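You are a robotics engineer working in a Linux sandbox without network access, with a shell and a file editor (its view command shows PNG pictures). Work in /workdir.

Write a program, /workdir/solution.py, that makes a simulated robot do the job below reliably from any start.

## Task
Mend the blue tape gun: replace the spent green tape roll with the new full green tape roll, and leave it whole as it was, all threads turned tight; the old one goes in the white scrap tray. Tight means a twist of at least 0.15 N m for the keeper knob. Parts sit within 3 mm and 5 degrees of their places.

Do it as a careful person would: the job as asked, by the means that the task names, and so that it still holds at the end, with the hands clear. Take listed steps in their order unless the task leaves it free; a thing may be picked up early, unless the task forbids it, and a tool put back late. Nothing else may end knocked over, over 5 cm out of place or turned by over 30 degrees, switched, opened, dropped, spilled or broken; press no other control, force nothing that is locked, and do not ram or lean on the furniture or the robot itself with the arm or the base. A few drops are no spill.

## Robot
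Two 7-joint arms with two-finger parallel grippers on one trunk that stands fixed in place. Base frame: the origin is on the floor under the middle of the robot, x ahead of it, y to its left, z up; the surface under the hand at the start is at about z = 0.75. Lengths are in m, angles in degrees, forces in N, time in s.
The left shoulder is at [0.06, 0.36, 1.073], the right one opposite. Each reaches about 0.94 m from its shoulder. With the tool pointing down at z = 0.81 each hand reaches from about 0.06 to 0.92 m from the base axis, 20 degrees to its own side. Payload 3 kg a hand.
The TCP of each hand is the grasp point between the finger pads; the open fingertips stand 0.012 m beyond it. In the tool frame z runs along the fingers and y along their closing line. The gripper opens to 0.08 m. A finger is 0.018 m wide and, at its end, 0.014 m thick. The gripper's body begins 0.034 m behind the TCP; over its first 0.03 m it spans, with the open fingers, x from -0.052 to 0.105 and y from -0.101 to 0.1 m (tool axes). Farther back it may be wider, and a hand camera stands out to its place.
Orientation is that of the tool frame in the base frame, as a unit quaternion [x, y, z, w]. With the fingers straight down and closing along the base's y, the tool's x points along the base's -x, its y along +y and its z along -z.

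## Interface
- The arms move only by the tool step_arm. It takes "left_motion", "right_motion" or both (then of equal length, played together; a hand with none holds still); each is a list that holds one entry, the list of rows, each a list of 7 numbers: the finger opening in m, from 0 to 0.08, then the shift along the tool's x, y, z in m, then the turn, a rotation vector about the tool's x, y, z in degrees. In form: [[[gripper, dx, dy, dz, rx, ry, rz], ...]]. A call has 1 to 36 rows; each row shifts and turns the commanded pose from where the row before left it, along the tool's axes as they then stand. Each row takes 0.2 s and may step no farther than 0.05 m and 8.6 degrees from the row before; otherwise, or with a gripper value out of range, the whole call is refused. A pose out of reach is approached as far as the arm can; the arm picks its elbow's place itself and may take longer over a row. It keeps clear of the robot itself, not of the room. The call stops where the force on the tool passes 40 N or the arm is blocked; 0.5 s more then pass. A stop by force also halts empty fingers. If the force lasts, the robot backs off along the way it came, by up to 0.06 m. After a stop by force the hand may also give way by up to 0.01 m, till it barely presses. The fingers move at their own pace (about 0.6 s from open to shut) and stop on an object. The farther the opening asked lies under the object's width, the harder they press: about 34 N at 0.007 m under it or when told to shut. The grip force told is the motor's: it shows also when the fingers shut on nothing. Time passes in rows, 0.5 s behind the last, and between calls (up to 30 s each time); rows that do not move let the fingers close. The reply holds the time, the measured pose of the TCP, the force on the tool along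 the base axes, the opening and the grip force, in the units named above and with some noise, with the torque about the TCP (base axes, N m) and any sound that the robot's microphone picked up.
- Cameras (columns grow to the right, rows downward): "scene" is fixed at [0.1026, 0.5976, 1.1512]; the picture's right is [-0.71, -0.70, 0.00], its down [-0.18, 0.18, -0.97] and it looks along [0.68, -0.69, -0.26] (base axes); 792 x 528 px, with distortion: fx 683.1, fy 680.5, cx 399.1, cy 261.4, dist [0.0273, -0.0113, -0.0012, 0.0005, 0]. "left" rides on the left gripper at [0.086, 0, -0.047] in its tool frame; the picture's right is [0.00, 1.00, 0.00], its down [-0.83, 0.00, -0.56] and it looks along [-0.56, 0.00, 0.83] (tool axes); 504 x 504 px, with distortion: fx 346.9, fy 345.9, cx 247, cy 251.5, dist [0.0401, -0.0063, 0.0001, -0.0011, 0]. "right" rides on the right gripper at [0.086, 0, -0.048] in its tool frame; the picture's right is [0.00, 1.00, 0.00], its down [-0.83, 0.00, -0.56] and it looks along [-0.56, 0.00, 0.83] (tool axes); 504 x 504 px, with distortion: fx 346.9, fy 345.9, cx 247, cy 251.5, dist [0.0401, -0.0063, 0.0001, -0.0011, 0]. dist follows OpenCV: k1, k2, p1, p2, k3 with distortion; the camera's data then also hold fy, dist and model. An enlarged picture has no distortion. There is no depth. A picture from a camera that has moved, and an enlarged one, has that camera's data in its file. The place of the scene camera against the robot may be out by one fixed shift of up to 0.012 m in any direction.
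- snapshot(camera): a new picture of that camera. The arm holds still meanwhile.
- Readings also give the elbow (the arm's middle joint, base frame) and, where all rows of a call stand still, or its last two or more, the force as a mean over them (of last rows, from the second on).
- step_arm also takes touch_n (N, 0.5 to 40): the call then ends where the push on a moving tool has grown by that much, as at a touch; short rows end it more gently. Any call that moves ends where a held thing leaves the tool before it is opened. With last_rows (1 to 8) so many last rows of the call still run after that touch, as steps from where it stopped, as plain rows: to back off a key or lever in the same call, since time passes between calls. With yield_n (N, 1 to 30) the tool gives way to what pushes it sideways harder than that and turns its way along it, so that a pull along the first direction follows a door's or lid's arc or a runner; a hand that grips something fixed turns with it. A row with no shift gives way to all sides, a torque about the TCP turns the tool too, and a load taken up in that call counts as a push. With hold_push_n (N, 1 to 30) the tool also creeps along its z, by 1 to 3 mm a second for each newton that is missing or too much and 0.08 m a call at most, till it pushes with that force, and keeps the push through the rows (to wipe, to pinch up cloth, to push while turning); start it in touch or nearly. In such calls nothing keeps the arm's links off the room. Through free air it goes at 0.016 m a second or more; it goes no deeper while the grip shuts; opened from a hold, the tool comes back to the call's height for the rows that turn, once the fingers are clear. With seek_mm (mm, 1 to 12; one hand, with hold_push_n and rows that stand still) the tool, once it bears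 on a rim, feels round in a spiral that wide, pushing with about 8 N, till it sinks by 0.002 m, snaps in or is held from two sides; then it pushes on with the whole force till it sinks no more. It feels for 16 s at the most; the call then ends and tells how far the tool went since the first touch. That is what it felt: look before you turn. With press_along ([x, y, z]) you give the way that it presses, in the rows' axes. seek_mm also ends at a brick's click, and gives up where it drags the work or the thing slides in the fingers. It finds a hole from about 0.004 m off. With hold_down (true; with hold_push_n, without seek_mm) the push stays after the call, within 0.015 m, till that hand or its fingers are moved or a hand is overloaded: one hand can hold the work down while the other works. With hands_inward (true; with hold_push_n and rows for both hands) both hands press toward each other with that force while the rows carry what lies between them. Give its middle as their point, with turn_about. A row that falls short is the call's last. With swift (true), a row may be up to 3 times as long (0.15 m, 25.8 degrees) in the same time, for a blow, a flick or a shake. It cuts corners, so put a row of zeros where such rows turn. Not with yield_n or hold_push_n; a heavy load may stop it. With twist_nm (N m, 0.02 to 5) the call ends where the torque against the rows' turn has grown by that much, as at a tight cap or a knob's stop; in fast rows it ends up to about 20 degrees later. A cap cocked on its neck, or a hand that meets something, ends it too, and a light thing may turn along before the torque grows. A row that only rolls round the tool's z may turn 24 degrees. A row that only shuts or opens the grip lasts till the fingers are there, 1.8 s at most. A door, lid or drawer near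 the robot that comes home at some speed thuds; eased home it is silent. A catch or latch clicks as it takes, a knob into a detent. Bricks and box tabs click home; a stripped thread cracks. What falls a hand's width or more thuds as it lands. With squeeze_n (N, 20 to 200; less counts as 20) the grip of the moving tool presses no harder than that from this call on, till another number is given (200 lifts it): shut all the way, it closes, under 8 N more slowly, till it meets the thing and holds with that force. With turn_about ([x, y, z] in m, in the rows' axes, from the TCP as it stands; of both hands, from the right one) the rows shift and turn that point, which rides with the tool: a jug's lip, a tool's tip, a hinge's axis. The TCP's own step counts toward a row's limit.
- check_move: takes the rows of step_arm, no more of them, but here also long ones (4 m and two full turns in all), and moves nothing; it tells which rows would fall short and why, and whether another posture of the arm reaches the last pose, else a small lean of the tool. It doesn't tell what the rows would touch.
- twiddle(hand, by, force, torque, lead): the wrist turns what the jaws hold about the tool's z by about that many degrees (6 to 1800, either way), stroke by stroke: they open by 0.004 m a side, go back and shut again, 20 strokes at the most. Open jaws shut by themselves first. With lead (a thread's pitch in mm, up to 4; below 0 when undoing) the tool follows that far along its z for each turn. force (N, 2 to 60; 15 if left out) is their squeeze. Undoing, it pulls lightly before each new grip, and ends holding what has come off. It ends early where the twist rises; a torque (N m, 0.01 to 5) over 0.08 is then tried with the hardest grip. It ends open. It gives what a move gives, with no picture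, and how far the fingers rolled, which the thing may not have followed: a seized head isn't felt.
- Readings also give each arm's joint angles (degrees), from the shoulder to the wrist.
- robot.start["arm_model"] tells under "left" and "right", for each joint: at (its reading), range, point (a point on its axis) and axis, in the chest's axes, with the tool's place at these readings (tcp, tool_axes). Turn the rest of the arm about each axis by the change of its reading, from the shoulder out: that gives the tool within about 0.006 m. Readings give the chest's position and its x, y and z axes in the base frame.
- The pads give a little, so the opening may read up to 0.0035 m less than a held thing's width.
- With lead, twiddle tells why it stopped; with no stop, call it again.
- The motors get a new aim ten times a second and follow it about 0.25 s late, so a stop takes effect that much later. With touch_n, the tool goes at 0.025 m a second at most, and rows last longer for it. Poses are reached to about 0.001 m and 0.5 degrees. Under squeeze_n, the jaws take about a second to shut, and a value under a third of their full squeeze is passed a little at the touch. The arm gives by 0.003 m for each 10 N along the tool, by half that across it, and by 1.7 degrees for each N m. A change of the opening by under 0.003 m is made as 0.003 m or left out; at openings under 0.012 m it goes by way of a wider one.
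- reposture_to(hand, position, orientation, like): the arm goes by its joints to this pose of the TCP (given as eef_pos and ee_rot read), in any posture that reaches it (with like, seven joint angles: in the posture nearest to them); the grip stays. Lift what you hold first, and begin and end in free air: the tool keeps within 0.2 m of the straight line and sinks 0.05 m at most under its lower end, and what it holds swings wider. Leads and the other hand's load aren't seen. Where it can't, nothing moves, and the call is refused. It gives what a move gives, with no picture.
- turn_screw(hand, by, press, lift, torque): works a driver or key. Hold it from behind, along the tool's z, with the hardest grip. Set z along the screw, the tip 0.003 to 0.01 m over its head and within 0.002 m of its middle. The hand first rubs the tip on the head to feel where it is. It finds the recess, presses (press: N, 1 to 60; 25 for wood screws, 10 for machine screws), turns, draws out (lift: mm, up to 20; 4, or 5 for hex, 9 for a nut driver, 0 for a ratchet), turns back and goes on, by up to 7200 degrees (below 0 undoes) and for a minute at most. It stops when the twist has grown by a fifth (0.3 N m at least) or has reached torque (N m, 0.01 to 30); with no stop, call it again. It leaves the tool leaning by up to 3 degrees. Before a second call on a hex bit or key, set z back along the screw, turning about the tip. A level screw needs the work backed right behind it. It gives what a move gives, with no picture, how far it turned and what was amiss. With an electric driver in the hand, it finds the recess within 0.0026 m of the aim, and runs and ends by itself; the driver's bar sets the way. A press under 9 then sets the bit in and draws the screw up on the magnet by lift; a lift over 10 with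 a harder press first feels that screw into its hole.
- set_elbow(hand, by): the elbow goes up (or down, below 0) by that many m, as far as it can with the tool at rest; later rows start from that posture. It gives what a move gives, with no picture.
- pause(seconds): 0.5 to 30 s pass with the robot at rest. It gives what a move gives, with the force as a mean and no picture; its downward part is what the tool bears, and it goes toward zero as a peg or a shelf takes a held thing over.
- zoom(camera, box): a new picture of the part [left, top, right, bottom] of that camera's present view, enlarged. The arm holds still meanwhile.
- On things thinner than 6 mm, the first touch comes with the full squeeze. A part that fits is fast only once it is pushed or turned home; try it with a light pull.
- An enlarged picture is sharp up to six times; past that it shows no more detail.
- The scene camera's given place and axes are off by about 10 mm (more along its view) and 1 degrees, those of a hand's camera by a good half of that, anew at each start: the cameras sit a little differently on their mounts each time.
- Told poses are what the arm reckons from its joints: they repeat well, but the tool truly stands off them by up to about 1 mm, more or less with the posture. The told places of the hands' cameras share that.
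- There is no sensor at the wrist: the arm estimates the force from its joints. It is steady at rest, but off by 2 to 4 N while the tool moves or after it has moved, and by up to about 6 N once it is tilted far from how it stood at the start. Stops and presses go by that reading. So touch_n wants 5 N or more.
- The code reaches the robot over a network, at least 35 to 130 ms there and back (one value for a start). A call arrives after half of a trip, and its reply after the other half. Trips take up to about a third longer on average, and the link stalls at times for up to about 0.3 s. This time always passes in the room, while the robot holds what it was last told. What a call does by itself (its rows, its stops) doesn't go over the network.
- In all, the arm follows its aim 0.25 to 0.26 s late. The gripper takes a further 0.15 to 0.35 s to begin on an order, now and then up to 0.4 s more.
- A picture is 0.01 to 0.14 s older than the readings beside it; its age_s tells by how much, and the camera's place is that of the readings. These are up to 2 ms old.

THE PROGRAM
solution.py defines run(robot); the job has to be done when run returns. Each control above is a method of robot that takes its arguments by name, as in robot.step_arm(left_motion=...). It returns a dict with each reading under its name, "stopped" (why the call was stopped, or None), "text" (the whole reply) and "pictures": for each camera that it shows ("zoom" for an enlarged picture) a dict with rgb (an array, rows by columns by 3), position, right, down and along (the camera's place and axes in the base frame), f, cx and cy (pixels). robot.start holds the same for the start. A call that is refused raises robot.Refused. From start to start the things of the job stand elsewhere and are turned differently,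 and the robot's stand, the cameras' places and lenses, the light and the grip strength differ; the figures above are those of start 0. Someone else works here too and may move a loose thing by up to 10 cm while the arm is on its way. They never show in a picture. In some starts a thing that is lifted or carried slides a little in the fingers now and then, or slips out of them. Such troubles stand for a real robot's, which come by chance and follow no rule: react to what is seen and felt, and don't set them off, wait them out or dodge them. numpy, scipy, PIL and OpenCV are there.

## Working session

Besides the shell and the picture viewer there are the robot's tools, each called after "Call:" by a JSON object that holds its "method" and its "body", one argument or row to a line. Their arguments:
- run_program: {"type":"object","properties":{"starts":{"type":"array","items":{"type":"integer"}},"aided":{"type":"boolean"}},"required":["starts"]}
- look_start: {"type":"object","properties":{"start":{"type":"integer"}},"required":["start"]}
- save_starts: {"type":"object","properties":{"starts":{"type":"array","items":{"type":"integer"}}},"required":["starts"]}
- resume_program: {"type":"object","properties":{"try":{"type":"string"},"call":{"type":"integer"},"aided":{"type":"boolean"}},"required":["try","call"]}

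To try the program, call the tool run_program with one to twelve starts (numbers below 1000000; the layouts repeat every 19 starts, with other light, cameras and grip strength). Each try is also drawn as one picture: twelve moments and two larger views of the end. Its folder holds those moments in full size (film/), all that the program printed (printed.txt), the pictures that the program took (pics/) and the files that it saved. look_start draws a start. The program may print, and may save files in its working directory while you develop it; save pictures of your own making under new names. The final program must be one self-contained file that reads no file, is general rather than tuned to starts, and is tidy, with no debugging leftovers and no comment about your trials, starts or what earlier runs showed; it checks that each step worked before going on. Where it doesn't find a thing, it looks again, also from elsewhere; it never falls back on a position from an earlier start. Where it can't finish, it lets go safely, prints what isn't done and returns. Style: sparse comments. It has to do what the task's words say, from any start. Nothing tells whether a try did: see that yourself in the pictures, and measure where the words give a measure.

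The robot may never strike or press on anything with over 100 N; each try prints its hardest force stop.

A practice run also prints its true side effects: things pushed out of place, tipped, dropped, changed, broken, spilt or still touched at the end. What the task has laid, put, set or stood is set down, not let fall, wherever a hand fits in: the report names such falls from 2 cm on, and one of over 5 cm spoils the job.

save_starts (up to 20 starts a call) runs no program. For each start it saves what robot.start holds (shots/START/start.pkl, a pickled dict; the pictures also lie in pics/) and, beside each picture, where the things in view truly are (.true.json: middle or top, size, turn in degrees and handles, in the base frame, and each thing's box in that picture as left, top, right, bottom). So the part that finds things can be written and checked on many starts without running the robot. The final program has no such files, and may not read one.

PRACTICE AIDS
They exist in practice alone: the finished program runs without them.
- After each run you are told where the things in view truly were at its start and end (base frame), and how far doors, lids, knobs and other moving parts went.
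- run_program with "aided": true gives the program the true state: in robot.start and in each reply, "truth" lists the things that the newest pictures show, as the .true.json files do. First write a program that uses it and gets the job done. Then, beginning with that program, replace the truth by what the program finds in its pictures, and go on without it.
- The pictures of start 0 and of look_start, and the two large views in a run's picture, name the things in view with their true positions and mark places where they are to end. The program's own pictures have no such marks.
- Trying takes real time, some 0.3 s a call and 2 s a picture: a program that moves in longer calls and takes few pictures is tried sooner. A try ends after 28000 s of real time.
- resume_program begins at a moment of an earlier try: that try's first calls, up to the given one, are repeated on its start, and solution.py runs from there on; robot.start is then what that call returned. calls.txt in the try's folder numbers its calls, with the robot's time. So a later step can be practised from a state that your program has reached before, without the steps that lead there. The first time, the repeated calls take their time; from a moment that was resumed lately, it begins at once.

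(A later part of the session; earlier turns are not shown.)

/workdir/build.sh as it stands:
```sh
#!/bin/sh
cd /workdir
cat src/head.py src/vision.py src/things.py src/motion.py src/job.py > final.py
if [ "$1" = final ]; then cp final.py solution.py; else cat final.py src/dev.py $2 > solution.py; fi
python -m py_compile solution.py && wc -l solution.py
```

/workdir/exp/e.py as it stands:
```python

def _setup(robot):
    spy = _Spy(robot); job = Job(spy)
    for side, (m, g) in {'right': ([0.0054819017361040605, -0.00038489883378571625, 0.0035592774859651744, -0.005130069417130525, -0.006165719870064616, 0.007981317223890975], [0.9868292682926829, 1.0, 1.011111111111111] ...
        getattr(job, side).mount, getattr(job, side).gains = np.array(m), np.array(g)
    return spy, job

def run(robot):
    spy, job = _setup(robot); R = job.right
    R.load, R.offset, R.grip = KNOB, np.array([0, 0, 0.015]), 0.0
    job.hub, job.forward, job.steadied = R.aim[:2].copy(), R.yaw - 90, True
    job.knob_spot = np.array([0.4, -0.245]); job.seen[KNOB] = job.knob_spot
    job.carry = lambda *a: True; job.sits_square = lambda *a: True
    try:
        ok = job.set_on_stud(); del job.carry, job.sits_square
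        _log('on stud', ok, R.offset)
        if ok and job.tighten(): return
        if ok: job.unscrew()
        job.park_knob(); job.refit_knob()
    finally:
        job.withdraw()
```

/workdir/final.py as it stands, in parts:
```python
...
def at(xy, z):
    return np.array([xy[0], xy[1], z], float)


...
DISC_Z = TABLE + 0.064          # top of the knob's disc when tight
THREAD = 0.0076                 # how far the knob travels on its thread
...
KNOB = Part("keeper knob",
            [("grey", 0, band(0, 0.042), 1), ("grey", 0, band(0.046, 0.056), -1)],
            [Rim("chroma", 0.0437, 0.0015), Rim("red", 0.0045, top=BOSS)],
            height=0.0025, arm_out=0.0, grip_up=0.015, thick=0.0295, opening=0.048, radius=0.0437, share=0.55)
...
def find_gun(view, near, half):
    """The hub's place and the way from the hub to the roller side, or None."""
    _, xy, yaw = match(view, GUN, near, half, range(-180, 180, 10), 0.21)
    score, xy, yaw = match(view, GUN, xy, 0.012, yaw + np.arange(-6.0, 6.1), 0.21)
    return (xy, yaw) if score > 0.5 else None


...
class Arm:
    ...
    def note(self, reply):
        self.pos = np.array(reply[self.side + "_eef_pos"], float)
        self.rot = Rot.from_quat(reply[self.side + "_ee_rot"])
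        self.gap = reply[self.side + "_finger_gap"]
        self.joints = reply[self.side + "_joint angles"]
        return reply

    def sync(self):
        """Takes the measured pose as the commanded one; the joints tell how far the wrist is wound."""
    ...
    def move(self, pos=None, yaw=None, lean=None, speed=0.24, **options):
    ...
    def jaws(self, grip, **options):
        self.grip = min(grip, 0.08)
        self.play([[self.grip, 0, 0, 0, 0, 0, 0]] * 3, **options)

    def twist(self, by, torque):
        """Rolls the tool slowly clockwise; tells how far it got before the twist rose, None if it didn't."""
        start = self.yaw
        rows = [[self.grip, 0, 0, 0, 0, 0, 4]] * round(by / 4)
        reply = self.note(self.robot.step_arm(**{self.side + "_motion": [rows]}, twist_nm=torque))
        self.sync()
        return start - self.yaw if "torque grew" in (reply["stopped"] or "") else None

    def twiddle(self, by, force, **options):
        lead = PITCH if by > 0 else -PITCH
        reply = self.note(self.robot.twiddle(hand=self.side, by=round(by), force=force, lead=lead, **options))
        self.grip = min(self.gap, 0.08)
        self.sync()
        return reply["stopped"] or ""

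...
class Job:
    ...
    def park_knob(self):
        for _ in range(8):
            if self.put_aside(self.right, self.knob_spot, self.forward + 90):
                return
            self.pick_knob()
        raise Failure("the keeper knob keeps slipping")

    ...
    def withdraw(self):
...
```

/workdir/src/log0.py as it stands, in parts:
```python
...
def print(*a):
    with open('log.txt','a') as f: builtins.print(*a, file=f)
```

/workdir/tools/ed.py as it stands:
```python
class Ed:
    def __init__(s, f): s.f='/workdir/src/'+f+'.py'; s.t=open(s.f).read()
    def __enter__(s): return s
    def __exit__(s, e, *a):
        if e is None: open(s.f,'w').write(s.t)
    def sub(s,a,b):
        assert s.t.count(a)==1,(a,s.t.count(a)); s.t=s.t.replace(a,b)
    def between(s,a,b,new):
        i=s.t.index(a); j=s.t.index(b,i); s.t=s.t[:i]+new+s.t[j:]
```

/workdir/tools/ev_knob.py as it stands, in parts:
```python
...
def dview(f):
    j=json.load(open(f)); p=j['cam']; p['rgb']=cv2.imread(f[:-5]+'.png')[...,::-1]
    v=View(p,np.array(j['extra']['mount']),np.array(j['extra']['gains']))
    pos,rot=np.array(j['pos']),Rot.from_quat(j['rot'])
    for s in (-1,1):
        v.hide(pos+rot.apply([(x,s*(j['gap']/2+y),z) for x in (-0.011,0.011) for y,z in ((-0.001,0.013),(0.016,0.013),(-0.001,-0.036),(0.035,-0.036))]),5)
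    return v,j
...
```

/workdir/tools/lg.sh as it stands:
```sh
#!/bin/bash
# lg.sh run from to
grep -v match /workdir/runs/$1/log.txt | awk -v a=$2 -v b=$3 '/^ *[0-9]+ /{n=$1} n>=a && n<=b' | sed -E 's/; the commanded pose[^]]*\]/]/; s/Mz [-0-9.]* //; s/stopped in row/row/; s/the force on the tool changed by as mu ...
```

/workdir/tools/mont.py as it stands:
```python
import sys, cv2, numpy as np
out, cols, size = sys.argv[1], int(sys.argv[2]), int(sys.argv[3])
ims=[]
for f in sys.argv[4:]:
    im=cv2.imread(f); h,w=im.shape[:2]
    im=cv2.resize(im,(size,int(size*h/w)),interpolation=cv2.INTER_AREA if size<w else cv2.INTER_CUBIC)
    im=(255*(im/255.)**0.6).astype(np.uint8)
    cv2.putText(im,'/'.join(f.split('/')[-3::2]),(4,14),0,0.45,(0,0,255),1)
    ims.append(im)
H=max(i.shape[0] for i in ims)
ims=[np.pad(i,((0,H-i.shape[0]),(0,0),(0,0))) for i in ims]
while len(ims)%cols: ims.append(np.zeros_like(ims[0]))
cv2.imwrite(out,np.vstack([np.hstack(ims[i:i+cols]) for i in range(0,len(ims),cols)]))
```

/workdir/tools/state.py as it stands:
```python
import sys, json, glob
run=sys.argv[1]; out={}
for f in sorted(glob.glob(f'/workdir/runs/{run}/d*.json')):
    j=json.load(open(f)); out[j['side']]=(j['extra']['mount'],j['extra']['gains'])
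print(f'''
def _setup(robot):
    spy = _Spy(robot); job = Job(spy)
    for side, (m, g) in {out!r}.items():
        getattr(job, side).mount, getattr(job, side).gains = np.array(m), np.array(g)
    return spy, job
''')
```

```bash
cd /workdir && tools/lg.sh 046_start142 42 145 230 | sed -E 's/ J[-0-9,]+//; s/remove_knob\///; s/ (right hand)//' | grep -v -E "recover_knob\]$|look right \[(pick_knob/)?recover_knob\]|steady_gun" | cut -c1-200; grep -E "^ *(44|71|83) " runs/046_start142/log.txt | cut -c150-500
```

```text
 42 r step t=197.9 [ 0.7574 -0.1823 0.8616] F [0.4 0. 1.5] gap 0.0477 0.1 [unscrew/grip_knob]
 43 r step t=199.4 [ 0.7574 -0.1833 0.8352] F [ 0.3 -0.9 0.7] gap 0.0477 0.0 {'touch_n': 6} [unscrew/grip_knob]
 44 r twid t=236.1 [ 0.7558 -0.1835 0.8419] F [ 1.2 -0.5 -0.3] gap 0.0295 17.7 {'by': -1800, 'force': 20, 'lead': -1.25} ['fingers rolled: -500.0', 'strokes: 4', 'stopped: it has come off its thread a
 45 r step t=237.3 [ 0.7558 -0.1835 0.8417] F [ 0.9 -0.3 -0.3] gap 0.0293 28.2 [unscrew]
 46 r step t=238.8 [ 0.7556 -0.1836 0.884 ] F [ 0.4 -0.6 -0.6] gap 0.0073 0.2 ['row 6 (right hand): the held thing left the tool] [unscrew]
 47 r step t=240.6 [ 0.7556 -0.1836 0.8839] F [ 0.4 -0.4 -0.8] gap 0.0451 0.1 [park_knob/put_aside/carry/still_holds/let_go]
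 48 r step t=245.2 [ 0.7558 -0.1838 0.8771] F [-0.3 0.4 1.1] gap 0.0482 0.1 [park_knob/pick_knob/pick]
 49 look right [park_knob/pick_knob/pick] 
 circle chroma [ 0.8717 -0.1927 0.7396] share 0.17 slant 0.0
 circle chroma [ 0.8725 -0.2072 0.748 ] share 0.15 slant 8.5
 circle chroma [ 0.858 -0.1983 0.7567] share 0.18 slant 8.5
 circle chroma [ 0.8549 -0.2038 0.7619] share 0.24 slant 7.8
 circle chroma [ 0.8638 -0.2015 0.7531] share 0.21 slant 10.3
 circle chroma [ 0.8589 -0.204 0.7622] share 0.16 slant 14.3
 circle chroma [ 0.864 -0.1937 0.7435] share 0.15 slant 31.3
 50 l step t=247.6 [ 0.8136 -0.0067 0.7891] F [-0.1 0.2 1.9] gap 0.0799 0.1 [park_knob/pick_knob/recover_knob/release_gun]
 51 l step t=249.4 [ 0.8132 -0.0066 0.8854] F [ 0.7 1.2 -0.4] gap 0.0799 0.0 [park_knob/pick_knob/recover_knob/release_gun]
 52 l step t=253.4 [0.4776 0.3785 1.0488] F [-0.3 -0.6 1.9] gap 0.0799 0.0 [park_knob/pick_knob/recover_knob/release_gun]
 55 look right [park_knob/pick_knob/recover_knob] 
 57 look right [park_knob/pick_knob/recover_knob] 
 59 look right [park_knob/pick_knob/recover_knob] 
 61 look right [park_knob/pick_knob/recover_knob] 
 63 look right [park_knob/pick_knob/recover_knob] 
 65 look right [park_knob/pick_knob/recover_knob] 
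 fallen True False [ 0.7563 -0.1824 0.8217] slant 0 way 0
 66 r step t=277.7 [ 0.758 -0.1818 0.8834] F [0.2 0.7 1.2] gap 0.048 0.0 [park_knob/pick_knob/recover_knob/unscrew/grip_knob/sight/sight_hub]
 67 r step t=278.4 [ 0.758 -0.182 0.8738] F [-0.2 1.2 1.3] gap 0.048 0.0 [park_knob/pick_knob/recover_knob/unscrew/grip_knob/sight/sight_hub]
 68 look right [park_knob/pick_knob/recover_knob/unscrew/grip_knob/sight/sight_hub] 
 circle chroma [ 0.7564 -0.183 0.8219] share 0.90 slant 0.0
 78 r step t=301.7 [ 0.7597 -0.1842 0.8839] F [ 0.3 -0.8 0. ] gap 0.048 0.0 [park_knob/pick_knob/recover_knob/unscrew/grip_knob/sight/sight_hub]
 79 r step t=302.6 [ 0.7599 -0.1844 0.874 ] F [-0.1 -0.9 0. ] gap 0.048 0.1 [park_knob/pick_knob/recover_knob/unscrew/grip_knob/sight/sight_hub]
 80 look right [park_knob/pick_knob/recover_knob/unscrew/grip_knob/sight/sight_hub] 
 circle chroma [ 0.7579 -0.1836 0.8222] share 0.89 slant 0.0
 81 r step t=303.6 [ 0.7576 -0.1834 0.8616] F [ 0.1 -0.7 0. ] gap 0.048 0.0 [park_knob/pick_knob/recover_knob/unscrew/grip_knob]
 82 r step t=305.2 [ 0.7575 -0.1841 0.8359] F [-0.1 -0.2 0. ] gap 0.048 0.3 {'touch_n': 6} [park_knob/pick_knob/recover_knob/unscrew/grip_knob]
 83 r twid t=333.1 [ 0.757 -0.183 0.8346] F [-0.2 0.6 0.3] gap 0.0 22.7 {'by': -1800, 'force': 20, 'lead': -1.25} ['fingers rolled: -94.0', 'strokes: 3', 'stopped: the grip shut on nothing'] [park_kno
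 84 r step t=336.3 [ 0.7579 -0.1838 0.8752] F [-0.5 -0.6 -0.2] gap 0.0475 0.0 [park_knob/pick_knob/recover_knob/unscrew/grip_knob/sight/sight_hub]
 85 look right [park_knob/pick_knob/recover_knob/unscrew/grip_knob/sight/sight_hub] 
 circle chroma [ 0.7798 -0.1956 0.832 ] share 0.23 slant 0.0
 86 l step t=338.1 [ 0.8134 -0.0089 0.79 ] F [-0.7 0.5 1.8] gap 0.0799 0.0 [park_knob/pick_knob/recover_knob/unscrew/grip_knob/sight/sight_hub/release_gun]
 87 l step t=339.9 [ 0.813 -0.0092 0.885 ] F [ 1.8 1.3 -1.2] gap 0.0799 0.1 [park_knob/pick_knob/recover_knob/unscrew/grip_knob/sight/sight_hub/release_gun]
 88 l step t=343.9 [0.4775 0.3787 1.0496] F [-0.6 1.8 -0.6] gap 0.0799 0.1 [park_knob/pick_knob/recover_knob/unscrew/grip_knob/sight/sight_hub/release_gun]
 89 r step t=344.7 [ 0.7578 -0.1836 0.8843] F [ 0.7 -0.3 0.1] gap 0.0475 0.1 [park_knob/pick_knob/recover_knob/unscrew/grip_knob/sight/sight_hub/locate_gun/search]
 90 r step t=348.2 [ 0.7197 -0.1549 0.9999] F [ 0.1 -0.5 -0.3] gap 0.0475 0.1 [park_knob/pick_knob/recover_knob/unscrew/grip_knob/sight/sight_hub/locate_gun/search]
 91 look right [park_knob/pick_knob/recover_knob/unscrew/grip_knob/sight/sight_hub/locate_gun/search] 
 92 r step t=352.9 [ 0.8058 -0.1797 0.8851] F [-0.4 -1.1 -0.2] gap 0.0475 0.0 [park_knob/pick_knob/recover_knob/unscrew/grip_knob/sight/sight_hub]
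 93 r step t=353.7 [ 0.805 -0.1793 0.8757] F [-0.3 -0.3 -0.1] gap 0.0475 0.0 [park_knob/pick_knob/recover_knob/unscrew/grip_knob/sight/sight_hub]
 94 look right [park_knob/pick_knob/recover_knob/unscrew/grip_knob/sight/sight_hub] 
 circle chroma [ 0.8015 -0.1786 0.8224] share 0.87 slant 0.0
104 r step t=376.6 [ 0.8029 -0.1794 0.8857] F [0.5 0.2 1.1] gap 0.0475 0.0 [park_knob/pick_knob/recover_knob/unscrew/grip_knob/sight/sight_hub]
105 r step t=377.4 [ 0.8031 -0.1794 0.8756] F [0.3 0.5 1. ] gap 0.0475 0.0 [park_knob/pick_knob/recover_knob/unscrew/grip_knob/sight/sight_hub]
106 look right [park_knob/pick_knob/recover_knob/unscrew/grip_knob/sight/sight_hub] 
 circle chroma [ 0.8024 -0.1777 0.8224] share 0.86 slant 0.0
107 r step t=378.4 [ 0.8028 -0.1782 0.8639] F [ 0.4 -0.1 0.8] gap 0.0475 0.0 [park_knob/pick_knob/recover_knob/unscrew/grip_knob]
108 r step t=380.0 [ 0.8021 -0.1781 0.8378] F [0.3 0.2 0.7] gap 0.0475 0.1 {'touch_n': 6} [park_knob/pick_knob/recover_knob/unscrew/grip_knob]
109 r twid t=406.4 [ 0.8022 -0.1767 0.8357] F [-0.5 -0.6 0.4] gap 0.0 22.5 {'by': -1800, 'force': 40, 'lead': -1.25} ['fingers rolled: -87.0', 'strokes: 3', 'stopped: the grip shut on nothing'] [park_
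110 r step t=410.6 [ 0.8019 -0.1778 0.8748] F [ 0.1 -0.7 0.7] gap 0.0475 0.1 [park_knob/pick_knob/recover_knob/unscrew/grip_knob/sight/sight_hub]
111 look right [park_knob/pick_knob/recover_knob/unscrew/grip_knob/sight/sight_hub] 
 circle chroma [ 0.8263 -0.1658 0.822 ] share 0.75 slant 0.0
112 r step t=411.6 [ 0.802 -0.1774 0.8851] F [ 0.4 -0.3 0.3] gap 0.0475 0.1 [park_knob/pick_knob/recover_knob/unscrew/grip_knob/sight/sight_hub]
113 r step t=412.4 [ 0.8259 -0.1662 0.8853] F [-0.4 -0.8 0.9] gap 0.0475 0.0 [park_knob/pick_knob/recover_knob/unscrew/grip_knob/sight/sight_hub]
114 r step t=413.2 [ 0.8264 -0.1662 0.8752] F [ 0.2 -0.7 -0.4] gap 0.0475 0.1 [park_knob/pick_knob/recover_knob/unscrew/grip_knob/sight/sight_hub]
115 look right [park_knob/pick_knob/recover_knob/unscrew/grip_knob/sight/sight_hub] 
 circle chroma [ 0.8264 -0.1658 0.8228] share 0.87 slant 0.0
116 r step t=414.2 [ 0.8265 -0.1659 0.8631] F [0.6 0.1 0.4] gap 0.0475 0.1 [park_knob/pick_knob/recover_knob/unscrew/grip_knob]
117 r step t=415.8 [ 0.8266 -0.1656 0.8387] F [-0.1 -0.8 0.4] gap 0.0475 0.1 {'touch_n': 6} [park_knob/pick_knob/recover_knob/unscrew/grip_knob]
118 r twid t=446.9 [ 0.8276 -0.1624 0.8472] F [ 0.3 -0.6 -0.4] gap 0.0286 27.7 {'by': -1800, 'force': 40, 'lead': -1.25} ['fingers rolled: -301.0', 'strokes: 4', 'stopped: it has come off its thread a
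119 r step t=448.1 [ 0.8276 -0.1624 0.8471] F [ 0.2 -0.5 -0.6] gap 0.0286 27.8 [park_knob/pick_knob/recover_knob/unscrew]
120 r step t=449.1 [ 0.8271 -0.1619 0.8848] F [ 1.2 -1.3 -0.5] gap 0.0286 27.4 [park_knob/pick_knob/recover_knob/unscrew]
121 r step t=453.3 [ 0.5512 -0.2072 0.885 ] F [-0.9 -0.6 0. ] gap 0.0286 27.1 [park_knob/pick_knob/recover_knob/put_aside/carry]
122 r step t=455.3 [ 0.5514 -0.2067 0.7972] F [0.8 0.4 0. ] gap 0.0286 27.6 [park_knob/pick_knob/recover_knob/put_aside/set_down]
123 r step t=457.1 [ 0.5511 -0.2064 0.7755] F [0.5 0.8 1.3] gap 0.0286 26.9 {'touch_n': 5} ["row 5 (right hand): touch] [park_knob/pick_knob/recover_knob/put_aside/set_down]
124 r step t=458.1 [ 0.5511 -0.2065 0.7755] F [0.7 1.1 0.7] gap 0.0286 27.0 {'touch_n': 8} ["row 2 (right hand): touch] [park_knob/pick_knob/recover_knob/put_aside/set_down]
125 r step t=459.2 [ 0.5511 -0.2064 0.7755] F [0.4 0.9 1.1] gap 0.0286 27.1 {'touch_n': 8} ["row 2 (right hand): touch] [park_knob/pick_knob/recover_knob/put_aside/set_down]
126 r step t=460.8 [ 0.5511 -0.2064 0.7754] F [0.9 0.9 0.3] gap 0.0455 0.0 [park_knob/pick_knob/recover_knob/put_aside/set_down/let_go]
127 r step t=462.6 [ 0.551 -0.2068 0.8845] F [0.1 1.3 1.2] gap 0.0455 0.0 [park_knob/pick_knob/recover_knob/put_aside/set_down/let_go]
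128 r step t=463.9 [ 0.5513 -0.2067 0.8771] F [-0.3 0.5 1.4] gap 0.0484 0.1 [park_knob/pick_knob/pick]
129 look right [park_knob/pick_knob/pick] 
 circle chroma [ 0.5513 -0.2034 0.7543] share 0.90 slant 0.0
130 r step t=465.2 [ 0.5519 -0.2037 0.8073] F [ 0.6 -0.2 -0.3] gap 0.0484 0.0 [park_knob/pick_knob/pick]
131 look right [park_knob/pick_knob/pick] 
 circle chroma [ 0.5508 -0.2028 0.7532] share 0.98 slant 0.0
132 r step t=466.2 [ 0.5509 -0.2024 0.8072] F [ 0.8 -0.1 -0.3] gap 0.0484 0.1 [park_knob/pick_knob/pick]
133 r step t=468.4 [ 0.5515 -0.2028 0.767 ] F [0. 0.4 1. ] gap 0.0484 0.2 {'touch_n': 6} [park_knob/pick_knob/pick]
134 r step t=470.0 [ 0.5515 -0.2028 0.7666] F [0. 0.3 1. ] gap 0.0286 29.2 [park_knob/pick_knob/pick]
135 r step t=472.4 [ 0.5509 -0.2032 0.8847] F [ 0. -0.2 -0.6] gap 0.0286 29.3 [park_knob/pick_knob/pick]
136 r step t=473.2 [ 0.5522 -0.2064 0.8847] F [ 0.1 0.1 -0.7] gap 0.0286 29.3 [park_knob/put_aside/carry]
137 r step t=475.2 [ 0.5517 -0.2066 0.7962] F [ 0.7 -0.3 1. ] gap 0.0286 28.8 [park_knob/put_aside/set_down]
138 r step t=477.4 [ 0.5516 -0.2064 0.7662] F [ 0.5 -0.9 1.3] gap 0.0286 29.2 {'touch_n': 5} ["row 6 (right hand): touch] [park_knob/put_aside/set_down]
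139 r step t=479.0 [ 0.5516 -0.2065 0.7662] F [ 0.5 -1.1 0.8] gap 0.0455 0.1 [park_knob/put_aside/set_down/let_go]
140 r step t=480.8 [ 0.5516 -0.2063 0.8851] F [ 1.6 -1.2 0.4] gap 0.0455 0.1 [park_knob/put_aside/set_down/let_go]
141 r step t=484.6 [ 0.5699 -0.0983 1.0506] F [ 0.5 -1. 0.8] gap 0.0455 0.1 [find_room]
142 look right [find_room] 
 free [ 0.5852 -0.0879] wish [ 0.5992 -0.0979]
143 r step t=487.5 [ 0.7591 -0.3904 0.999 ] F [-0.7 -1.4 0.3] gap 0.0455 0.0 [search]
144 look right [search] 
145 r step t=491.9 [ 0.8267 -0.1663 0.8848] F [ 0. -0.6 0.2] gap 0.0486 0.2 [sight/sight_hub]
 -1.25} ['fingers rolled: -500.0', 'strokes: 4', 'stopped: it has come off its thread and is still held'] [remove_knob/unscrew]

25} ['fingers rolled: -94.0', 'strokes: 3', 'stopped: the grip shut on nothing'] [remove_knob/park_knob/pick_knob/recover_knob/unscrew]
```

```bash
cd /workdir && grep -E "^ *(43|44|82|83|84|108|109|110|117|118) " runs/046_start142/log.txt | sed -E 's/\[remove_knob.*//' | cut -c1-260; ls runs/046_start142/film; python tools/mont.py view/m142.png 3 420 runs/046_start142/d080_right.png runs/046_start142/d085_right.png runs/046_start142/d091_right.png runs/046_start142/d106_right.png runs/046_start142/d111_right.png runs/046_start142/d115_right.png
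```

```text
 43 r step t=199.4 [ 0.7574 -0.1833  0.8352] F [ 0.3 -0.9  0.7] Mz -0.03 gap 0.0477 0.0 J2,48,15,84,-14,50,-65 {'touch_n': 6}  
 44 r twid t=236.1 [ 0.7558 -0.1835  0.8419] F [ 1.2 -0.5 -0.3] Mz -0.01 gap 0.0295 17.7 J-14,54,38,83,-37,56,-194 {'by': -1800, 'force': 20, 'lead': -1.25} ['fingers rolled: -500.0', 'strokes: 4', 'stopped: it has come off its thread and is still held'] 
 82 r step t=305.2 [ 0.7575 -0.1841  0.8359] F [-0.1 -0.2  0. ] Mz 0.0 gap 0.048 0.3 J5,47,12,84,-11,50,-67 {'touch_n': 6}  
 83 r twid t=333.1 [ 0.757  -0.183   0.8346] F [-0.2  0.6  0.3] Mz -0.06 gap 0.0 22.7 J-6,50,26,83,-25,52,-138 {'by': -1800, 'force': 20, 'lead': -1.25} ['fingers rolled: -94.0', 'strokes: 3', 'stopped: the grip shut on nothing'] 
 84 r step t=336.3 [ 0.7579 -0.1838  0.8752] F [-0.5 -0.6 -0.2] Mz -0.13 gap 0.0475 0.0 J4,44,13,84,-11,54,-67   
108 r step t=380.0 [ 0.8021 -0.1781  0.8378] F [0.3 0.2 0.7] Mz 0.05 gap 0.0475 0.1 J4,57,15,66,-15,59,-80 {'touch_n': 6}  
109 r twid t=406.4 [ 0.8022 -0.1767  0.8357] F [-0.5 -0.6  0.4] Mz 0.01 gap 0.0 22.5 J-6,61,33,66,-33,61,-192 {'by': -1800, 'force': 40, 'lead': -1.25} ['fingers rolled: -87.0', 'strokes: 3', 'stopped: the grip shut on nothing'] 
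110 r step t=410.6 [ 0.8019 -0.1778  0.8748] F [ 0.1 -0.7  0.7] Mz -0.03 gap 0.0475 0.1 J4,54,15,66,-14,62,-81   
117 r step t=415.8 [ 0.8266 -0.1656  0.8387] F [-0.1 -0.8  0.4] Mz 0.02 gap 0.0475 0.1 J6,60,14,61,-15,55,-81 {'touch_n': 6}  
118 r twid t=446.9 [ 0.8276 -0.1624  0.8472] F [ 0.3 -0.6 -0.4] Mz -0.06 gap 0.0286 27.7 J-3,64,31,59,-32,60,-194 {'by': -1800, 'force': 40, 'lead': -1.25} ['fingers rolled: -301.0', 'strokes: 4', 'stopped: it has come off its thread and is still held'] 
00_0s.png
01_18s.png
02_37s.png
03_120s.png
04_236s.png
05_278s.png
06_333s.png
07_406s.png
08_498s.png
09_591s.png
10_745s.png
11_884s.png
```

View /workdir/view/m142.png

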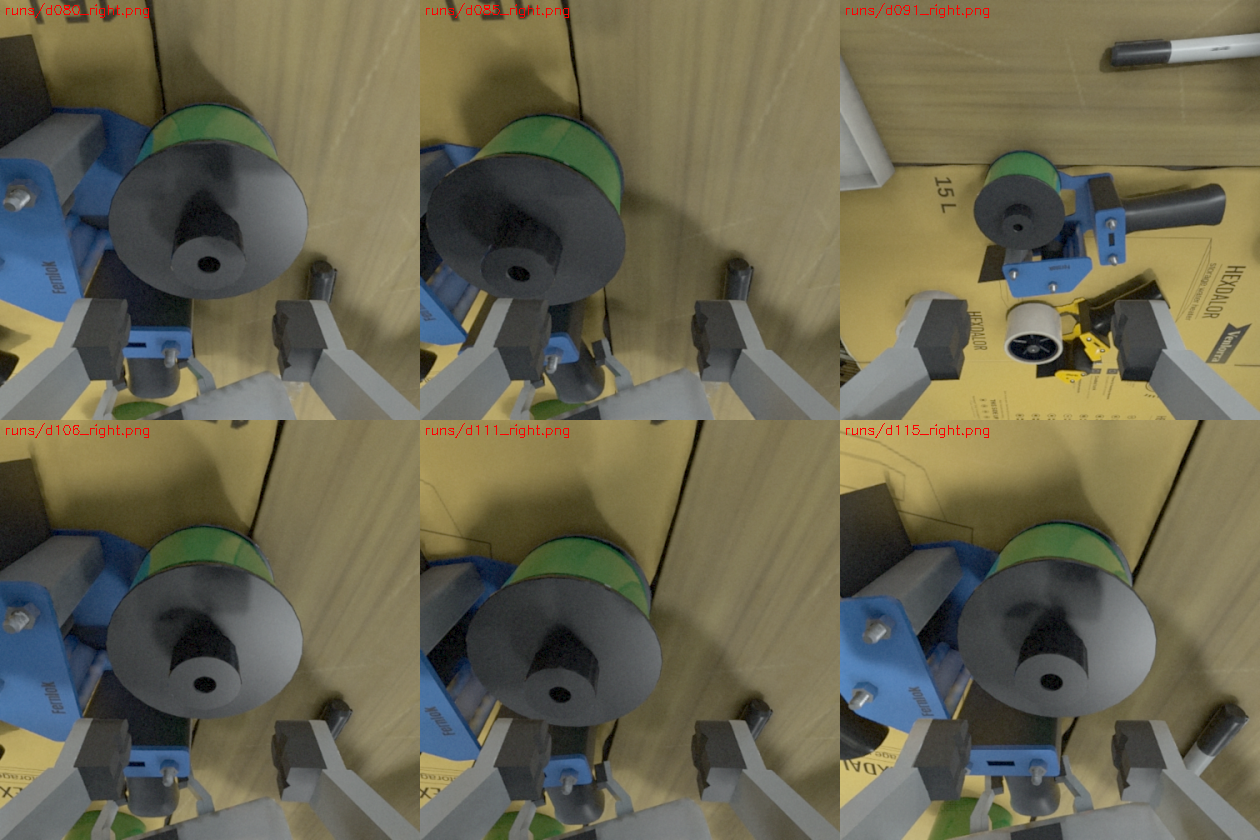

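```bash
cd /workdir && python tools/state.py 046_start142 > exp/s142.py; cat exp/s142.py > exp/e.py; cat >> exp/e.py <<'EOF'
def run(robot):
    spy, job = _setup(robot); R = job.right
    for by in (-20, -60, -120, -200):
        s = R.twiddle(by, 20); spy.snapshot(camera='right')
        if 'come off' in s or 'nothing' in s: break
EOF
./build.sh dev exp/e.py
```

```text
1299 solution.py
```

Call:
{"method": "resume_program", "body": {
  "try": "046_start142",
  "call": 82,
  "aided": true
}}

```text
start 142: the program ran to its end; ended at 350 s after 6 calls; force stops 0; side effects: rg knob is still touched; picture: runs/047_start142/film.png
truly, at the start (base frame, m): blue tape gun middle [0.8, -0.116, 0.792], turned -94.0 degrees; full green tape roll middle [0.857, 0.193, 0.774], turned -118.0 degrees; keeper knob middle [0.758, -0.181, 0.822], turned -94.0 degrees; spent green tape roll middle [0.758, -0.181, 0.787], turned -94.0 degrees; white scrap tray top [0.732, -0.406, 0.754], turned -83.0 degrees; ball of used tape middle [0.678, 0.085, 0.762], turned 10.0 degrees; ball of used tape middle [0.652, 0.235, 0.762], turned -90.0 degrees; marker pen middle [0.665, -0.03, 0.759], turned -86.0 degrees; ball of used tape middle [0.732, 0.175, 0.762], turned -40.0 degrees; empty tape core middle [0.688, 0.34, 0.774], turned -50.0 degrees; white scrap tray middle [0.732, -0.406, 0.767], turned -83.0 degrees
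truly, at the end (base frame, m): blue tape gun middle [0.82, -0.113, 0.792], turned -83.0 degrees; full green tape roll middle [0.857, 0.193, 0.774], turned -118.0 degrees; keeper knob middle [0.791, -0.185, 0.829], turned -40.0 degrees; spent green tape roll middle [0.79, -0.185, 0.787], turned -84.0 degrees; white scrap tray top [0.732, -0.406, 0.754], turned -83.0 degrees; marker pen middle [0.665, -0.03, 0.759], turned -86.0 degrees; ball of used tape middle [0.678, 0.085, 0.762], turned 10.0 degrees; ball of used tape middle [0.732, 0.175, 0.762], turned -40.0 degrees; tape gun middle [1.031, -0.071, 0.78], turned -48.0 degrees; white scrap tray middle [0.732, -0.406, 0.767], turned -83.0 degrees; tape gun guide middle [1.098, -0.074, 0.782], turned to -0.0 degrees (shut 0.0, open 45.0); nearly used up tape roll middle [1.057, -0.169, 0.782], turned -90.0 degrees; tape gun brake nut middle [1.057, -0.169, 0.801], turned to 0.0 degrees (shut 0.0, open 180.0); tape gun hub middle [1.057, -0.169, 0.775], turned to -0.0 degrees (shut 0.0, open 360.0); ball of used tape middle [0.652, 0.235, 0.762], turned -90.0 degrees; tape gun roller middle [1.12, -0.09, 0.781], turned to -0.0 degrees (shut 0.0, open 360.0)
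truly, parts that move: tape gun brake nut turns from 0 (shut) to 180 (open) degrees: 0 at the start, 0 to 0 on the way, 0 at the end; tape gun hub turns from 0 (shut) to 360 (open) degrees: -0 at the start, -0 to -0 on the way, -0 at the end; tape turns from 0 (shut) to 75 (open) degrees: 0 at the start, 0 to 0 on the way, 0 at the end; tape gun guide turns from 0 (shut) to 45 (open) degrees: -0 at the start, -0 to -0 on the way, -0 at the end; tape gun roller turns from 0 (shut) to 360 (open) degrees: -0 at the start, -0 to -0 on the way, -0 at the end
```

```bash
cd /workdir && cut -c1-280 runs/047_start142/log.txt
```

```text
  1 r twid t=311.0 [ 0.7571 -0.1835  0.8362] F [ 0.9 -0.2  0.8] Mz -0.04 gap 0.046 0.1 J2,48,15,84,-15,50,-85 {'by': -20, 'force': 20, 'lead': -1.25} ['fingers rolled: -20.0', 'strokes: 1'] []
  2 look right [] B[.799 -.119 .792]0@-94 F[.857 .193 .774]0 K[.757 -.183 .83]0@-26 S[.757 -.184 .787]0 W[.732 -.406 .767]0
  3 r twid t=325.2 [ 0.7584 -0.1833  0.8364] F [-0.1  0.1 -0.5] Mz 0.04 gap 0.0447 0.1 J-6,50,26,83,-25,53,-139 {'by': -60, 'force': 20, 'lead': -1.25} ['fingers rolled: -60.0', 'strokes: 2'] []
  4 look right [] B[.805 -.119 .792]0@-91 F[.857 .193 .774]0 K[.765 -.185 .83]0@-24 S[.766 -.186 .788]0 W[.732 -.406 .767]0
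  5 r twid t=349.4 [ 0.7584 -0.1845  0.8346] F [-0.3 -0.4  0.1] Mz -0.02 gap 0.0 22.6 J-3,49,22,84,-21,51,-116 {'by': -120, 'force': 20, 'lead': -1.25} ['fingers rolled: -36.0', 'strokes: 2', 'stopped: the grip shut on nothing'] []
  6 look right [] B[.82 -.113 .792]0@-83 F[.857 .193 .774]0 K[.791 -.185 .829]0@-40 S[.79 -.185 .788]0 W[.732 -.406 .767]0
```

```bash
cd /workdir && cat exp/s142.py > exp/e.py; cat >> exp/e.py <<'EOF'
def run(robot):
    spy, job = _setup(robot); R = job.right
    spy.snapshot(camera='right')
    R.jaws(0.0); spy.snapshot(camera='right')
    for _ in range(3):
        R.move(yaw=R.yaw + 30); spy.snapshot(camera='right')
    for _ in range(4):
        R.move(at(R.aim, R.aim[2] + 0.003), speed=0.02); spy.snapshot(camera='right')
EOF
./build.sh dev exp/e.py
```

```text
1302 solution.py
```

Call:
{"method": "resume_program", "body": {
  "try": "046_start142",
  "call": 82,
  "aided": true
}}

```text
start 142: the program ran to its end; ended at 317 s after 17 calls; force stops 0; side effects: rg knob is still touched; picture: runs/048_start142/film.png
truly, at the start (base frame, m): blue tape gun middle [0.8, -0.116, 0.792], turned -94.0 degrees; full green tape roll middle [0.857, 0.193, 0.774], turned -118.0 degrees; keeper knob middle [0.758, -0.181, 0.822], turned -94.0 degrees; spent green tape roll middle [0.758, -0.181, 0.787], turned -94.0 degrees; white scrap tray top [0.732, -0.406, 0.754], turned -83.0 degrees; ball of used tape middle [0.678, 0.085, 0.762], turned 10.0 degrees; ball of used tape middle [0.652, 0.235, 0.762], turned -90.0 degrees; marker pen middle [0.665, -0.03, 0.759], turned -86.0 degrees; ball of used tape middle [0.732, 0.175, 0.762], turned -40.0 degrees; empty tape core middle [0.688, 0.34, 0.774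], turned -50.0 degrees; white scrap tray middle [0.732, -0.406, 0.767], turned -83.0 degrees
truly, at the end (base frame, m): blue tape gun middle [0.803, -0.118, 0.792], turned -92.0 degrees; full green tape roll middle [0.857, 0.193, 0.774], turned -118.0 degrees; keeper knob middle [0.764, -0.184, 0.842], turned -24.0 degrees; spent green tape roll middle [0.764, -0.184, 0.788], turned -92.0 degrees; white scrap tray top [0.732, -0.406, 0.754], turned -83.0 degrees; marker pen middle [0.665, -0.03, 0.759], turned -86.0 degrees; ball of used tape middle [0.732, 0.175, 0.762], turned -40.0 degrees; tape gun middle [1.031, -0.071, 0.78], turned -48.0 degrees; white scrap tray middle [0.732, -0.406, 0.767], turned -83.0 degrees; tape middle [1.02, -0.147, 0.781], turned to 0.0 degrees (shut 0.0, open 75.0); tape middle [1.015, -0.158, 0.781], turned to 0.0 degrees (shut 0.0, open 75.0); tape middle [1.013, -0.17, 0.781], turned to 0.0 degrees (shut 0.0, open 75.0); tape middle [1.015, -0.182, 0.781], turned to 0.0 degrees (shut 0.0, open 75.0); tape middle [1.02, -0.193, 0.782], turned to 0.0 degrees (shut 0.0, open 75.0); tape middle [1.017, -0.284, 0.774], turned to 0.0 degrees (shut 0.0, open 75.0); nearly used up tape roll middle [1.057, -0.169, 0.782], turned -90.0 degrees
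truly, parts that move: tape turns from 0 (shut) to 75 (open) degrees: 0 at the start, 0 to 0 on the way, 0 at the end; tape turns from 0 (shut) to 75 (open) degrees: 0 at the start, 0 to 0 on the way, 0 at the end; tape turns from 0 (shut) to 75 (open) degrees: 0 at the start, 0 to 0 on the way, 0 at the end; tape turns from 0 (shut) to 75 (open) degrees: 0 at the start, 0 to 0 on the way, 0 at the end; tape turns from 0 (shut) to 75 (open) degrees: 0 at the start, 0 to 0 on the way, 0 at the end; tape turns from 0 (shut) to 75 (open) degrees: 0 at the start, 0 to 0 on the way, 0 at the end
```

```bash
cd /workdir && sed -E 's/ F\[[^]]*\]0//; s/ W\[.*//' runs/048_start142/log.txt | cut -c1-200
```

```text
  1 look right [] B[.8 -.119 .792]0@-94 K[.757 -.184 .83]0@-28 S[.757 -.184 .787]0
  2 r step t=306.9 [ 0.7573 -0.1839  0.836 ] F [-0.1 -0.2  0. ] Mz 0.03 gap 0.0293 28.8 J5,47,12,84,-11,50,-67   []
  3 look right [] B[.8 -.119 .792]0@-94 K[.757 -.184 .83]0@-28 S[.757 -.184 .787]0
  4 r step t=309.0 [ 0.7577 -0.1839  0.8361] F [ 3.6  0.  -0.3] Mz -0.39 gap 0.029 28.6 J1,48,17,84,-16,51,-94   []
  5 look right [] B[.8 -.119 .792]0@-93 K[.758 -.185 .83]0@-26 S[.758 -.185 .787]0
  6 r step t=311.1 [ 0.7576 -0.1838  0.8362] F [ 0.8 -0.1  0. ] Mz -0.45 gap 0.029 29.2 J-3,49,22,84,-22,51,-121   []
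  7 look right [] B[.8 -.119 .792]0@-93 K[.759 -.185 .83]0@-25 S[.759 -.185 .787]0
  8 r step t=313.2 [ 0.7584 -0.1845  0.836 ] F [ 1.4 -1.4  0.9] Mz -0.52 gap 0.0286 29.2 J-7,51,28,83,-27,53,-148   []
  9 look right [] B[.804 -.118 .792]0@-91 K[.765 -.185 .83]0@-24 S[.765 -.185 .788]0
 10 r step t=314.1 [ 0.7569 -0.1833  0.8394] F [-0.1  0.   0.3] Mz -0.05 gap 0.0288 29.1 J-7,50,28,83,-27,53,-149   []
 11 look right [] B[.803 -.118 .792]0@-92 K[.764 -.184 .833]0@-23 S[.764 -.184 .788]0
 12 r step t=315.0 [ 0.757  -0.184   0.8422] F [ 0.6  0.2 -0.1] Mz -0.08 gap 0.0288 29.1 J-7,50,28,83,-26,53,-149   []
 13 look right [] B[.803 -.118 .792]0@-92 K[.764 -.184 .835]0@-24 S[.764 -.184 .788]0
 14 r step t=315.9 [ 0.757  -0.184   0.8452] F [0.3 0.2 0.3] Mz -0.09 gap 0.0288 28.7 J-7,50,28,83,-26,54,-149   []
 15 look right [] B[.803 -.118 .792]0@-92 K[.764 -.184 .839]0@-24 S[.764 -.184 .788]0
 16 r step t=316.8 [ 0.7572 -0.1837  0.8486] F [0.3 0.3 0. ] Mz -0.06 gap 0.0288 28.8 J-7,50,28,83,-26,54,-149   []
 17 look right [] B[.803 -.118 .792]0@-92 K[.764 -.184 .842]0@-24 S[.764 -.184 .788]0
```

```bash
cd /workdir && tools/lg.sh 046_start138 60 124 230 | grep -v -E "circle|pose|calibrate" | sed -E 's/ J[-0-9,]+//; s/ \(right hand\)//; s/ step//; s/gap [0-9.]* [0-9.]* //; s/\{[^}]*\}//' | awk '{print}' | cut -c1-110 | grep -v "look" | head -60; cat > /tmp/g.py <<'EOF'
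exec(open('/workdir/tools/ev_knob.py').read().split("if __name__")[0])
for f in sorted(glob.glob('/workdir/runs/046_start138/d*_right.json')):
    n=int(f.split('/d')[-1][:3])
    if 55<n<125:
        v,j=dview(f); print(n, j['extra']['where'][-30:], find_gun(v,np.array([0.63,-0.04]),0.1))
EOF
python /tmp/g.py
```

```text
 61 r t=266.1 [ 0.6134 -0.0311 0.8845] F [ 0. -0.6 0.5] [pick]
 62 r t=267.6 [ 0.5738 -0.0323 0.9148] F [ 0.2 0.4 -1.1] [pick]
 64 r t=268.8 [ 0.5729 -0.0323 0.8448] F [-0.5 0.8 0.7] [pick]
 66 r t=269.8 [ 0.5737 -0.0324 0.8447] F [-0.6 -1.3 0.4] [pick]
 67 r t=271.9 [ 0.5741 -0.0324 0.8047] F [0. 0. 1.2]  [pick]
 68 r t=273.5 [ 0.5742 -0.0324 0.8049] F [0.2 0. 1.4] [pick]
 69 r t=275.5 [ 0.5739 -0.0326 0.8841] F [-0.4 -0.9 -2.1] [pick]
 70 r t=278.0 [ 0.4865 -0.2206 0.8845] F [ 0.7 0.9 -0.6] [carry]
 tray_stands True
 sits_square False [ 0.0061 -0.0377 -0.0045]
 73 r t=279.2 [ 0.4975 -0.2438 0.8844] F [0.2 1.3 0. ] [carry]
 74 r t=280.9 [ 0.4972 -0.2436 0.8262] F [-0.6 -0.2 0.8] [set_down]
 75 r t=282.7 [ 0.4972 -0.2434 0.8058] F [-0.8 0.4 0.7]  ["row 4: touch] [set_down]
 76 r t=283.7 [ 0.4974 -0.2433 0.8057] F [-1.1 -1. 1.9]  ["row 2: touch] [set_down]
 77 r t=284.6 [ 0.4976 -0.2432 0.8056] F [-0.9 -0.1 2.1]  ["row 2: touch] [set_down]
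 78 r t=286.2 [ 0.4977 -0.2432 0.8057] F [-0.4 0.2 0.6] [set_down/let_go]
 79 r t=287.2 [ 0.4971 -0.2438 0.8847] F [-0.1 -0.6 -1.6] [set_down/let_go]
 80 l t=288.7 [0.6589 0.1483 0.7897] F [-1.4 -0.7 0.1] [stand_up/release_gun]
 81 l t=290.5 [0.6596 0.1486 0.8856] F [-0.8 -0.2 -0.7] [stand_up/release_gun]
 82 l t=294.1 [0.48 0.3797 1.051 ] F [-0.1 -1.2 0.2] [stand_up/release_gun]
 83 r t=297.5 [ 0.4649 -0.2486 1. ] F [0. 0.3 0.4] [stand_up/study/search]
 85 r t=299.3 [ 0.4771 -0.2566 0.9503] F [-1.3 0.4 0.4] [stand_up/study]
 87 r t=302.1 [ 0.4979 -0.1963 0.95 ] F [-1. -1.4 1.1] [stand_up/study]
 89 r t=306.6 [ 0.5241 -0.3014 0.9499] F [-0.9 0.4 1.5] [stand_up/study]
 91 r t=311.1 [ 0.4578 -0.2501 0.9989] F [ 0.1 -0.2 0.2] [search]
 93 r t=313.4 [ 0.4194 -0.4606 1.0493] F [-0.7 1. -0.6] [stand_up/study/search]
 94 l t=315.3 [0.6172 0.3501 1.001 ] F [-0.4 -1. -1. ] [stand_up/study/search]
 96 l t=316.6 [0.6608 0.3635 0.9512] F [-0.4 -0.9 1.1] [stand_up/study]
 98 l t=319.4 [0.6948 0.4186 0.9502] F [-1.3 -1. -0.1] [stand_up/study]
100 l t=323.9 [0.6953 0.309 0.95 ] F [-0.7 -0.8 0.8] [stand_up/study]
102 l t=330.7 [0.6716 0.375 0.9002] F [-2. -1.7 1.1] [stand_up/pick]
104 l t=331.8 [0.6711 0.3743 0.8307] F [-2.3 -0.7 1. ] [stand_up/pick]
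106 l t=332.8 [0.6711 0.3745 0.8301] F [-1.4 -0.9 0.8] [stand_up/pick]
107 l t=334.9 [0.6709 0.3739 0.7904] F [-1. -0.9 1.2]  [stand_up/pick]
108 l t=336.7 [0.6708 0.374 0.7902] F [-1. -0.3 1.1] [stand_up/pick]
109 l t=338.9 [0.6709 0.3742 0.8854] F [-1.2 -0.5 -0.5] [stand_up/pick]
110 l t=342.8 [0.3579 0.0736 0.8857] F [-0.9 -0.7 -1.2] [stand_up/put_aside/carry]
111 l t=344.6 [0.3576 0.0734 0.8215] F [-1.3 -1. 0. ] [stand_up/put_aside/set_down]
112 l t=346.8 [0.3581 0.0733 0.7906] F [-0.2 -0.7 0. ]  ["row 6 (left hand): touch] [stand_up/put_aside/set_do
113 l t=348.3 [0.358 0.0733 0.7906] F [-0.2 -0.7 1.3] [stand_up/put_aside/set_down/let_go]
114 l t=350.1 [0.3578 0.0732 0.885 ] F [-1.7 -2. -0.9] [stand_up/put_aside/set_down/let_go]
115 l t=353.4 [0.4805 0.3801 1.0498] F [-1.6 -2.1 -1.2] [sight_hub]
116 r t=356.8 [ 0.6139 -0.031 0.8849] F [-1.8 -0.9 0.7] [sight_hub]
117 r t=357.6 [ 0.6144 -0.0318 0.875 ] F [-0.1 0.1 0. ] [sight_hub]
119 r t=358.4 [ 0.614 -0.0316 0.8855] F [ 0. -0.4 0. ] [sight_hub/locate_gun/search]
120 r t=361.8 [ 0.5731 -0.0014 1.0005] F [ 0.2 -0.3 -0.4] [sight_hub/locate_gun/search]
122 r t=365.9 [ 0.6515 -0.065 0.8849] F [-1. 0.7 0.6] [sight_hub]
123 r t=366.7 [ 0.6515 -0.065 0.8755] F [-0.2 0.2 1.6] [sight_hub]
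57 scrap_spent_roll/search None
60 rap_spent_roll/sight/sight_hub None
63 scrap_spent_roll/pick None
65 scrap_spent_roll/pick None
71 scrap_spent_roll None
72 scrap_spent_roll/sits_square None
84 ent_roll/stand_up/study/search None
86 crap_spent_roll/stand_up/study None
88 crap_spent_roll/stand_up/study None
90 crap_spent_roll/stand_up/study (array([ 0.614, -0.03 ]), 1.0)
92 scrap_spent_roll/search None
118 mount_full_roll/sight_hub None
121 ll/sight_hub/locate_gun/search (array([ 0.65 , -0.064]), -5.0)
124 mount_full_roll/sight_hub None
```

```bash
cd /workdir && python - <<'EOF'
import sys; sys.path.insert(0,'tools')
from ed import Ed
with Ed('motion') as e:
    e.between('    def twist(self','    def twiddle(','''    def twist(self, by, torque):
        """Rolls the tool slowly, clockwise above 0; tells how far it got before the twist rose, None if it didn't."""
        start = self.yaw
        rows = [[self.grip, 0, 0, 0, 0, 0, 4 * np.sign(by)]] * round(abs(by) / 4)
        reply = self.note(self.robot.step_arm(**{self.side + "_motion": [rows]}, twist_nm=torque))
        self.sync()
        return abs(start - self.yaw) if "torque grew" in (reply["stopped"] or "") else None

''')
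with Ed('job') as e:
    e.sub('''    def unscrew(self):
''','''    def rests_on_thread(self, height):
        """Whether the knob only lies on the thread's start, where it can't be turned back but lifts off."""
        if height < DISC_Z + THREAD - 0.0005:
            return False
        self.right.jaws(0.0)
        return self.right.twist(-40, 0.2) is not None

    def unscrew(self):
''')
    e.sub('''            if "come off" in arm.twiddle(''','''            if self.rests_on_thread(height) or "come off" in arm.twiddle(''')
EOF
cat exp/s142.py > exp/e.py; cat >> exp/e.py <<'EOF'
def run(robot):
    spy, job = _setup(robot)
    job.hub, job.forward, job.steadied = np.array([0.7582, -0.1823]), -4.0, True
    job.seen[KNOB] = np.array([0.7556, -0.1836]); job.knob_spot = np.array([0.551, -0.206])
    try:
        job.park_knob()
    finally:
        job.withdraw()
EOF
./build.sh dev exp/e.py
```

```text
1309 solution.py
```

Call:
{"method": "resume_program", "body": {
  "try": "046_start142",
  "call": 47,
  "aided": true
}}

```text
start 142: the program ran to its end; ended at 417 s after 103 calls; force stops 0; side effects: none; picture: runs/049_start142/film.png
truly, at the start (base frame, m): blue tape gun middle [0.8, -0.116, 0.792], turned -94.0 degrees; full green tape roll middle [0.857, 0.193, 0.774], turned -118.0 degrees; keeper knob middle [0.758, -0.181, 0.822], turned -94.0 degrees; spent green tape roll middle [0.758, -0.181, 0.787], turned -94.0 degrees; white scrap tray top [0.732, -0.406, 0.754], turned -83.0 degrees; ball of used tape middle [0.678, 0.085, 0.762], turned 10.0 degrees; ball of used tape middle [0.652, 0.235, 0.762], turned -90.0 degrees; marker pen middle [0.665, -0.03, 0.759], turned -86.0 degrees; ball of used tape middle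 [0.732, 0.175, 0.762], turned -40.0 degrees; empty tape core middle [0.688, 0.34, 0.774], turned -50.0 degrees; white scrap tray middle [0.732, -0.406, 0.767], turned -83.0 degrees
truly, at the end (base frame, m): blue tape gun middle [0.8, -0.124, 0.792], turned -95.0 degrees; full green tape roll middle [0.857, 0.193, 0.774], turned -118.0 degrees; keeper knob middle [0.55, -0.206, 0.76], turned -30.0 degrees; spent green tape roll middle [0.757, -0.188, 0.788], turned -95.0 degrees; white scrap tray top [0.732, -0.406, 0.754], turned -83.0 degrees; empty tape core middle [0.688, 0.34, 0.774], turned -50.0 degrees; ball of used tape middle [0.652, 0.235, 0.762], turned -90.0 degrees; half used brown tape roll middle [0.697, 0.595, 0.774], turned -90.0 degrees; white scrap tray middle [0.732, -0.406, 0.767], turned -83.0 degrees; ball of used tape middle [0.732, 0.175, 0.762], turned -40.0 degrees
truly, parts that move: tape gun brake nut turns from 0 (shut) to 180 (open) degrees: 0 at the start, 0 to 0 on the way, 0 at the end; tape gun hub turns from 0 (shut) to 360 (open) degrees: -0 at the start, -0 to -0 on the way, -0 at the end; tape turns from 0 (shut) to 75 (open) degrees: 0 at the start, 0 to 0 on the way, 0 at the end; tape gun guide turns from 0 (shut) to 45 (open) degrees: -0 at the start, -0 to -0 on the way, -0 at the end; tape gun roller turns from 0 (shut) to 360 (open) degrees: -0 at the start, -0 to -0 on the way, -0 at the end; tape turns from 0 (shut) to 75 (open) degrees: 0 at the start, 0 to 0 on the way, 0 at the end; tape turns from 0 (shut) to 75 (open) degrees: 0 at the start, 0 to 0 on the way, 0 at the end; tape turns from 0 (shut) to 75 (open) degrees: 0 at the start, 0 to 0 on the way, 0 at the end
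```

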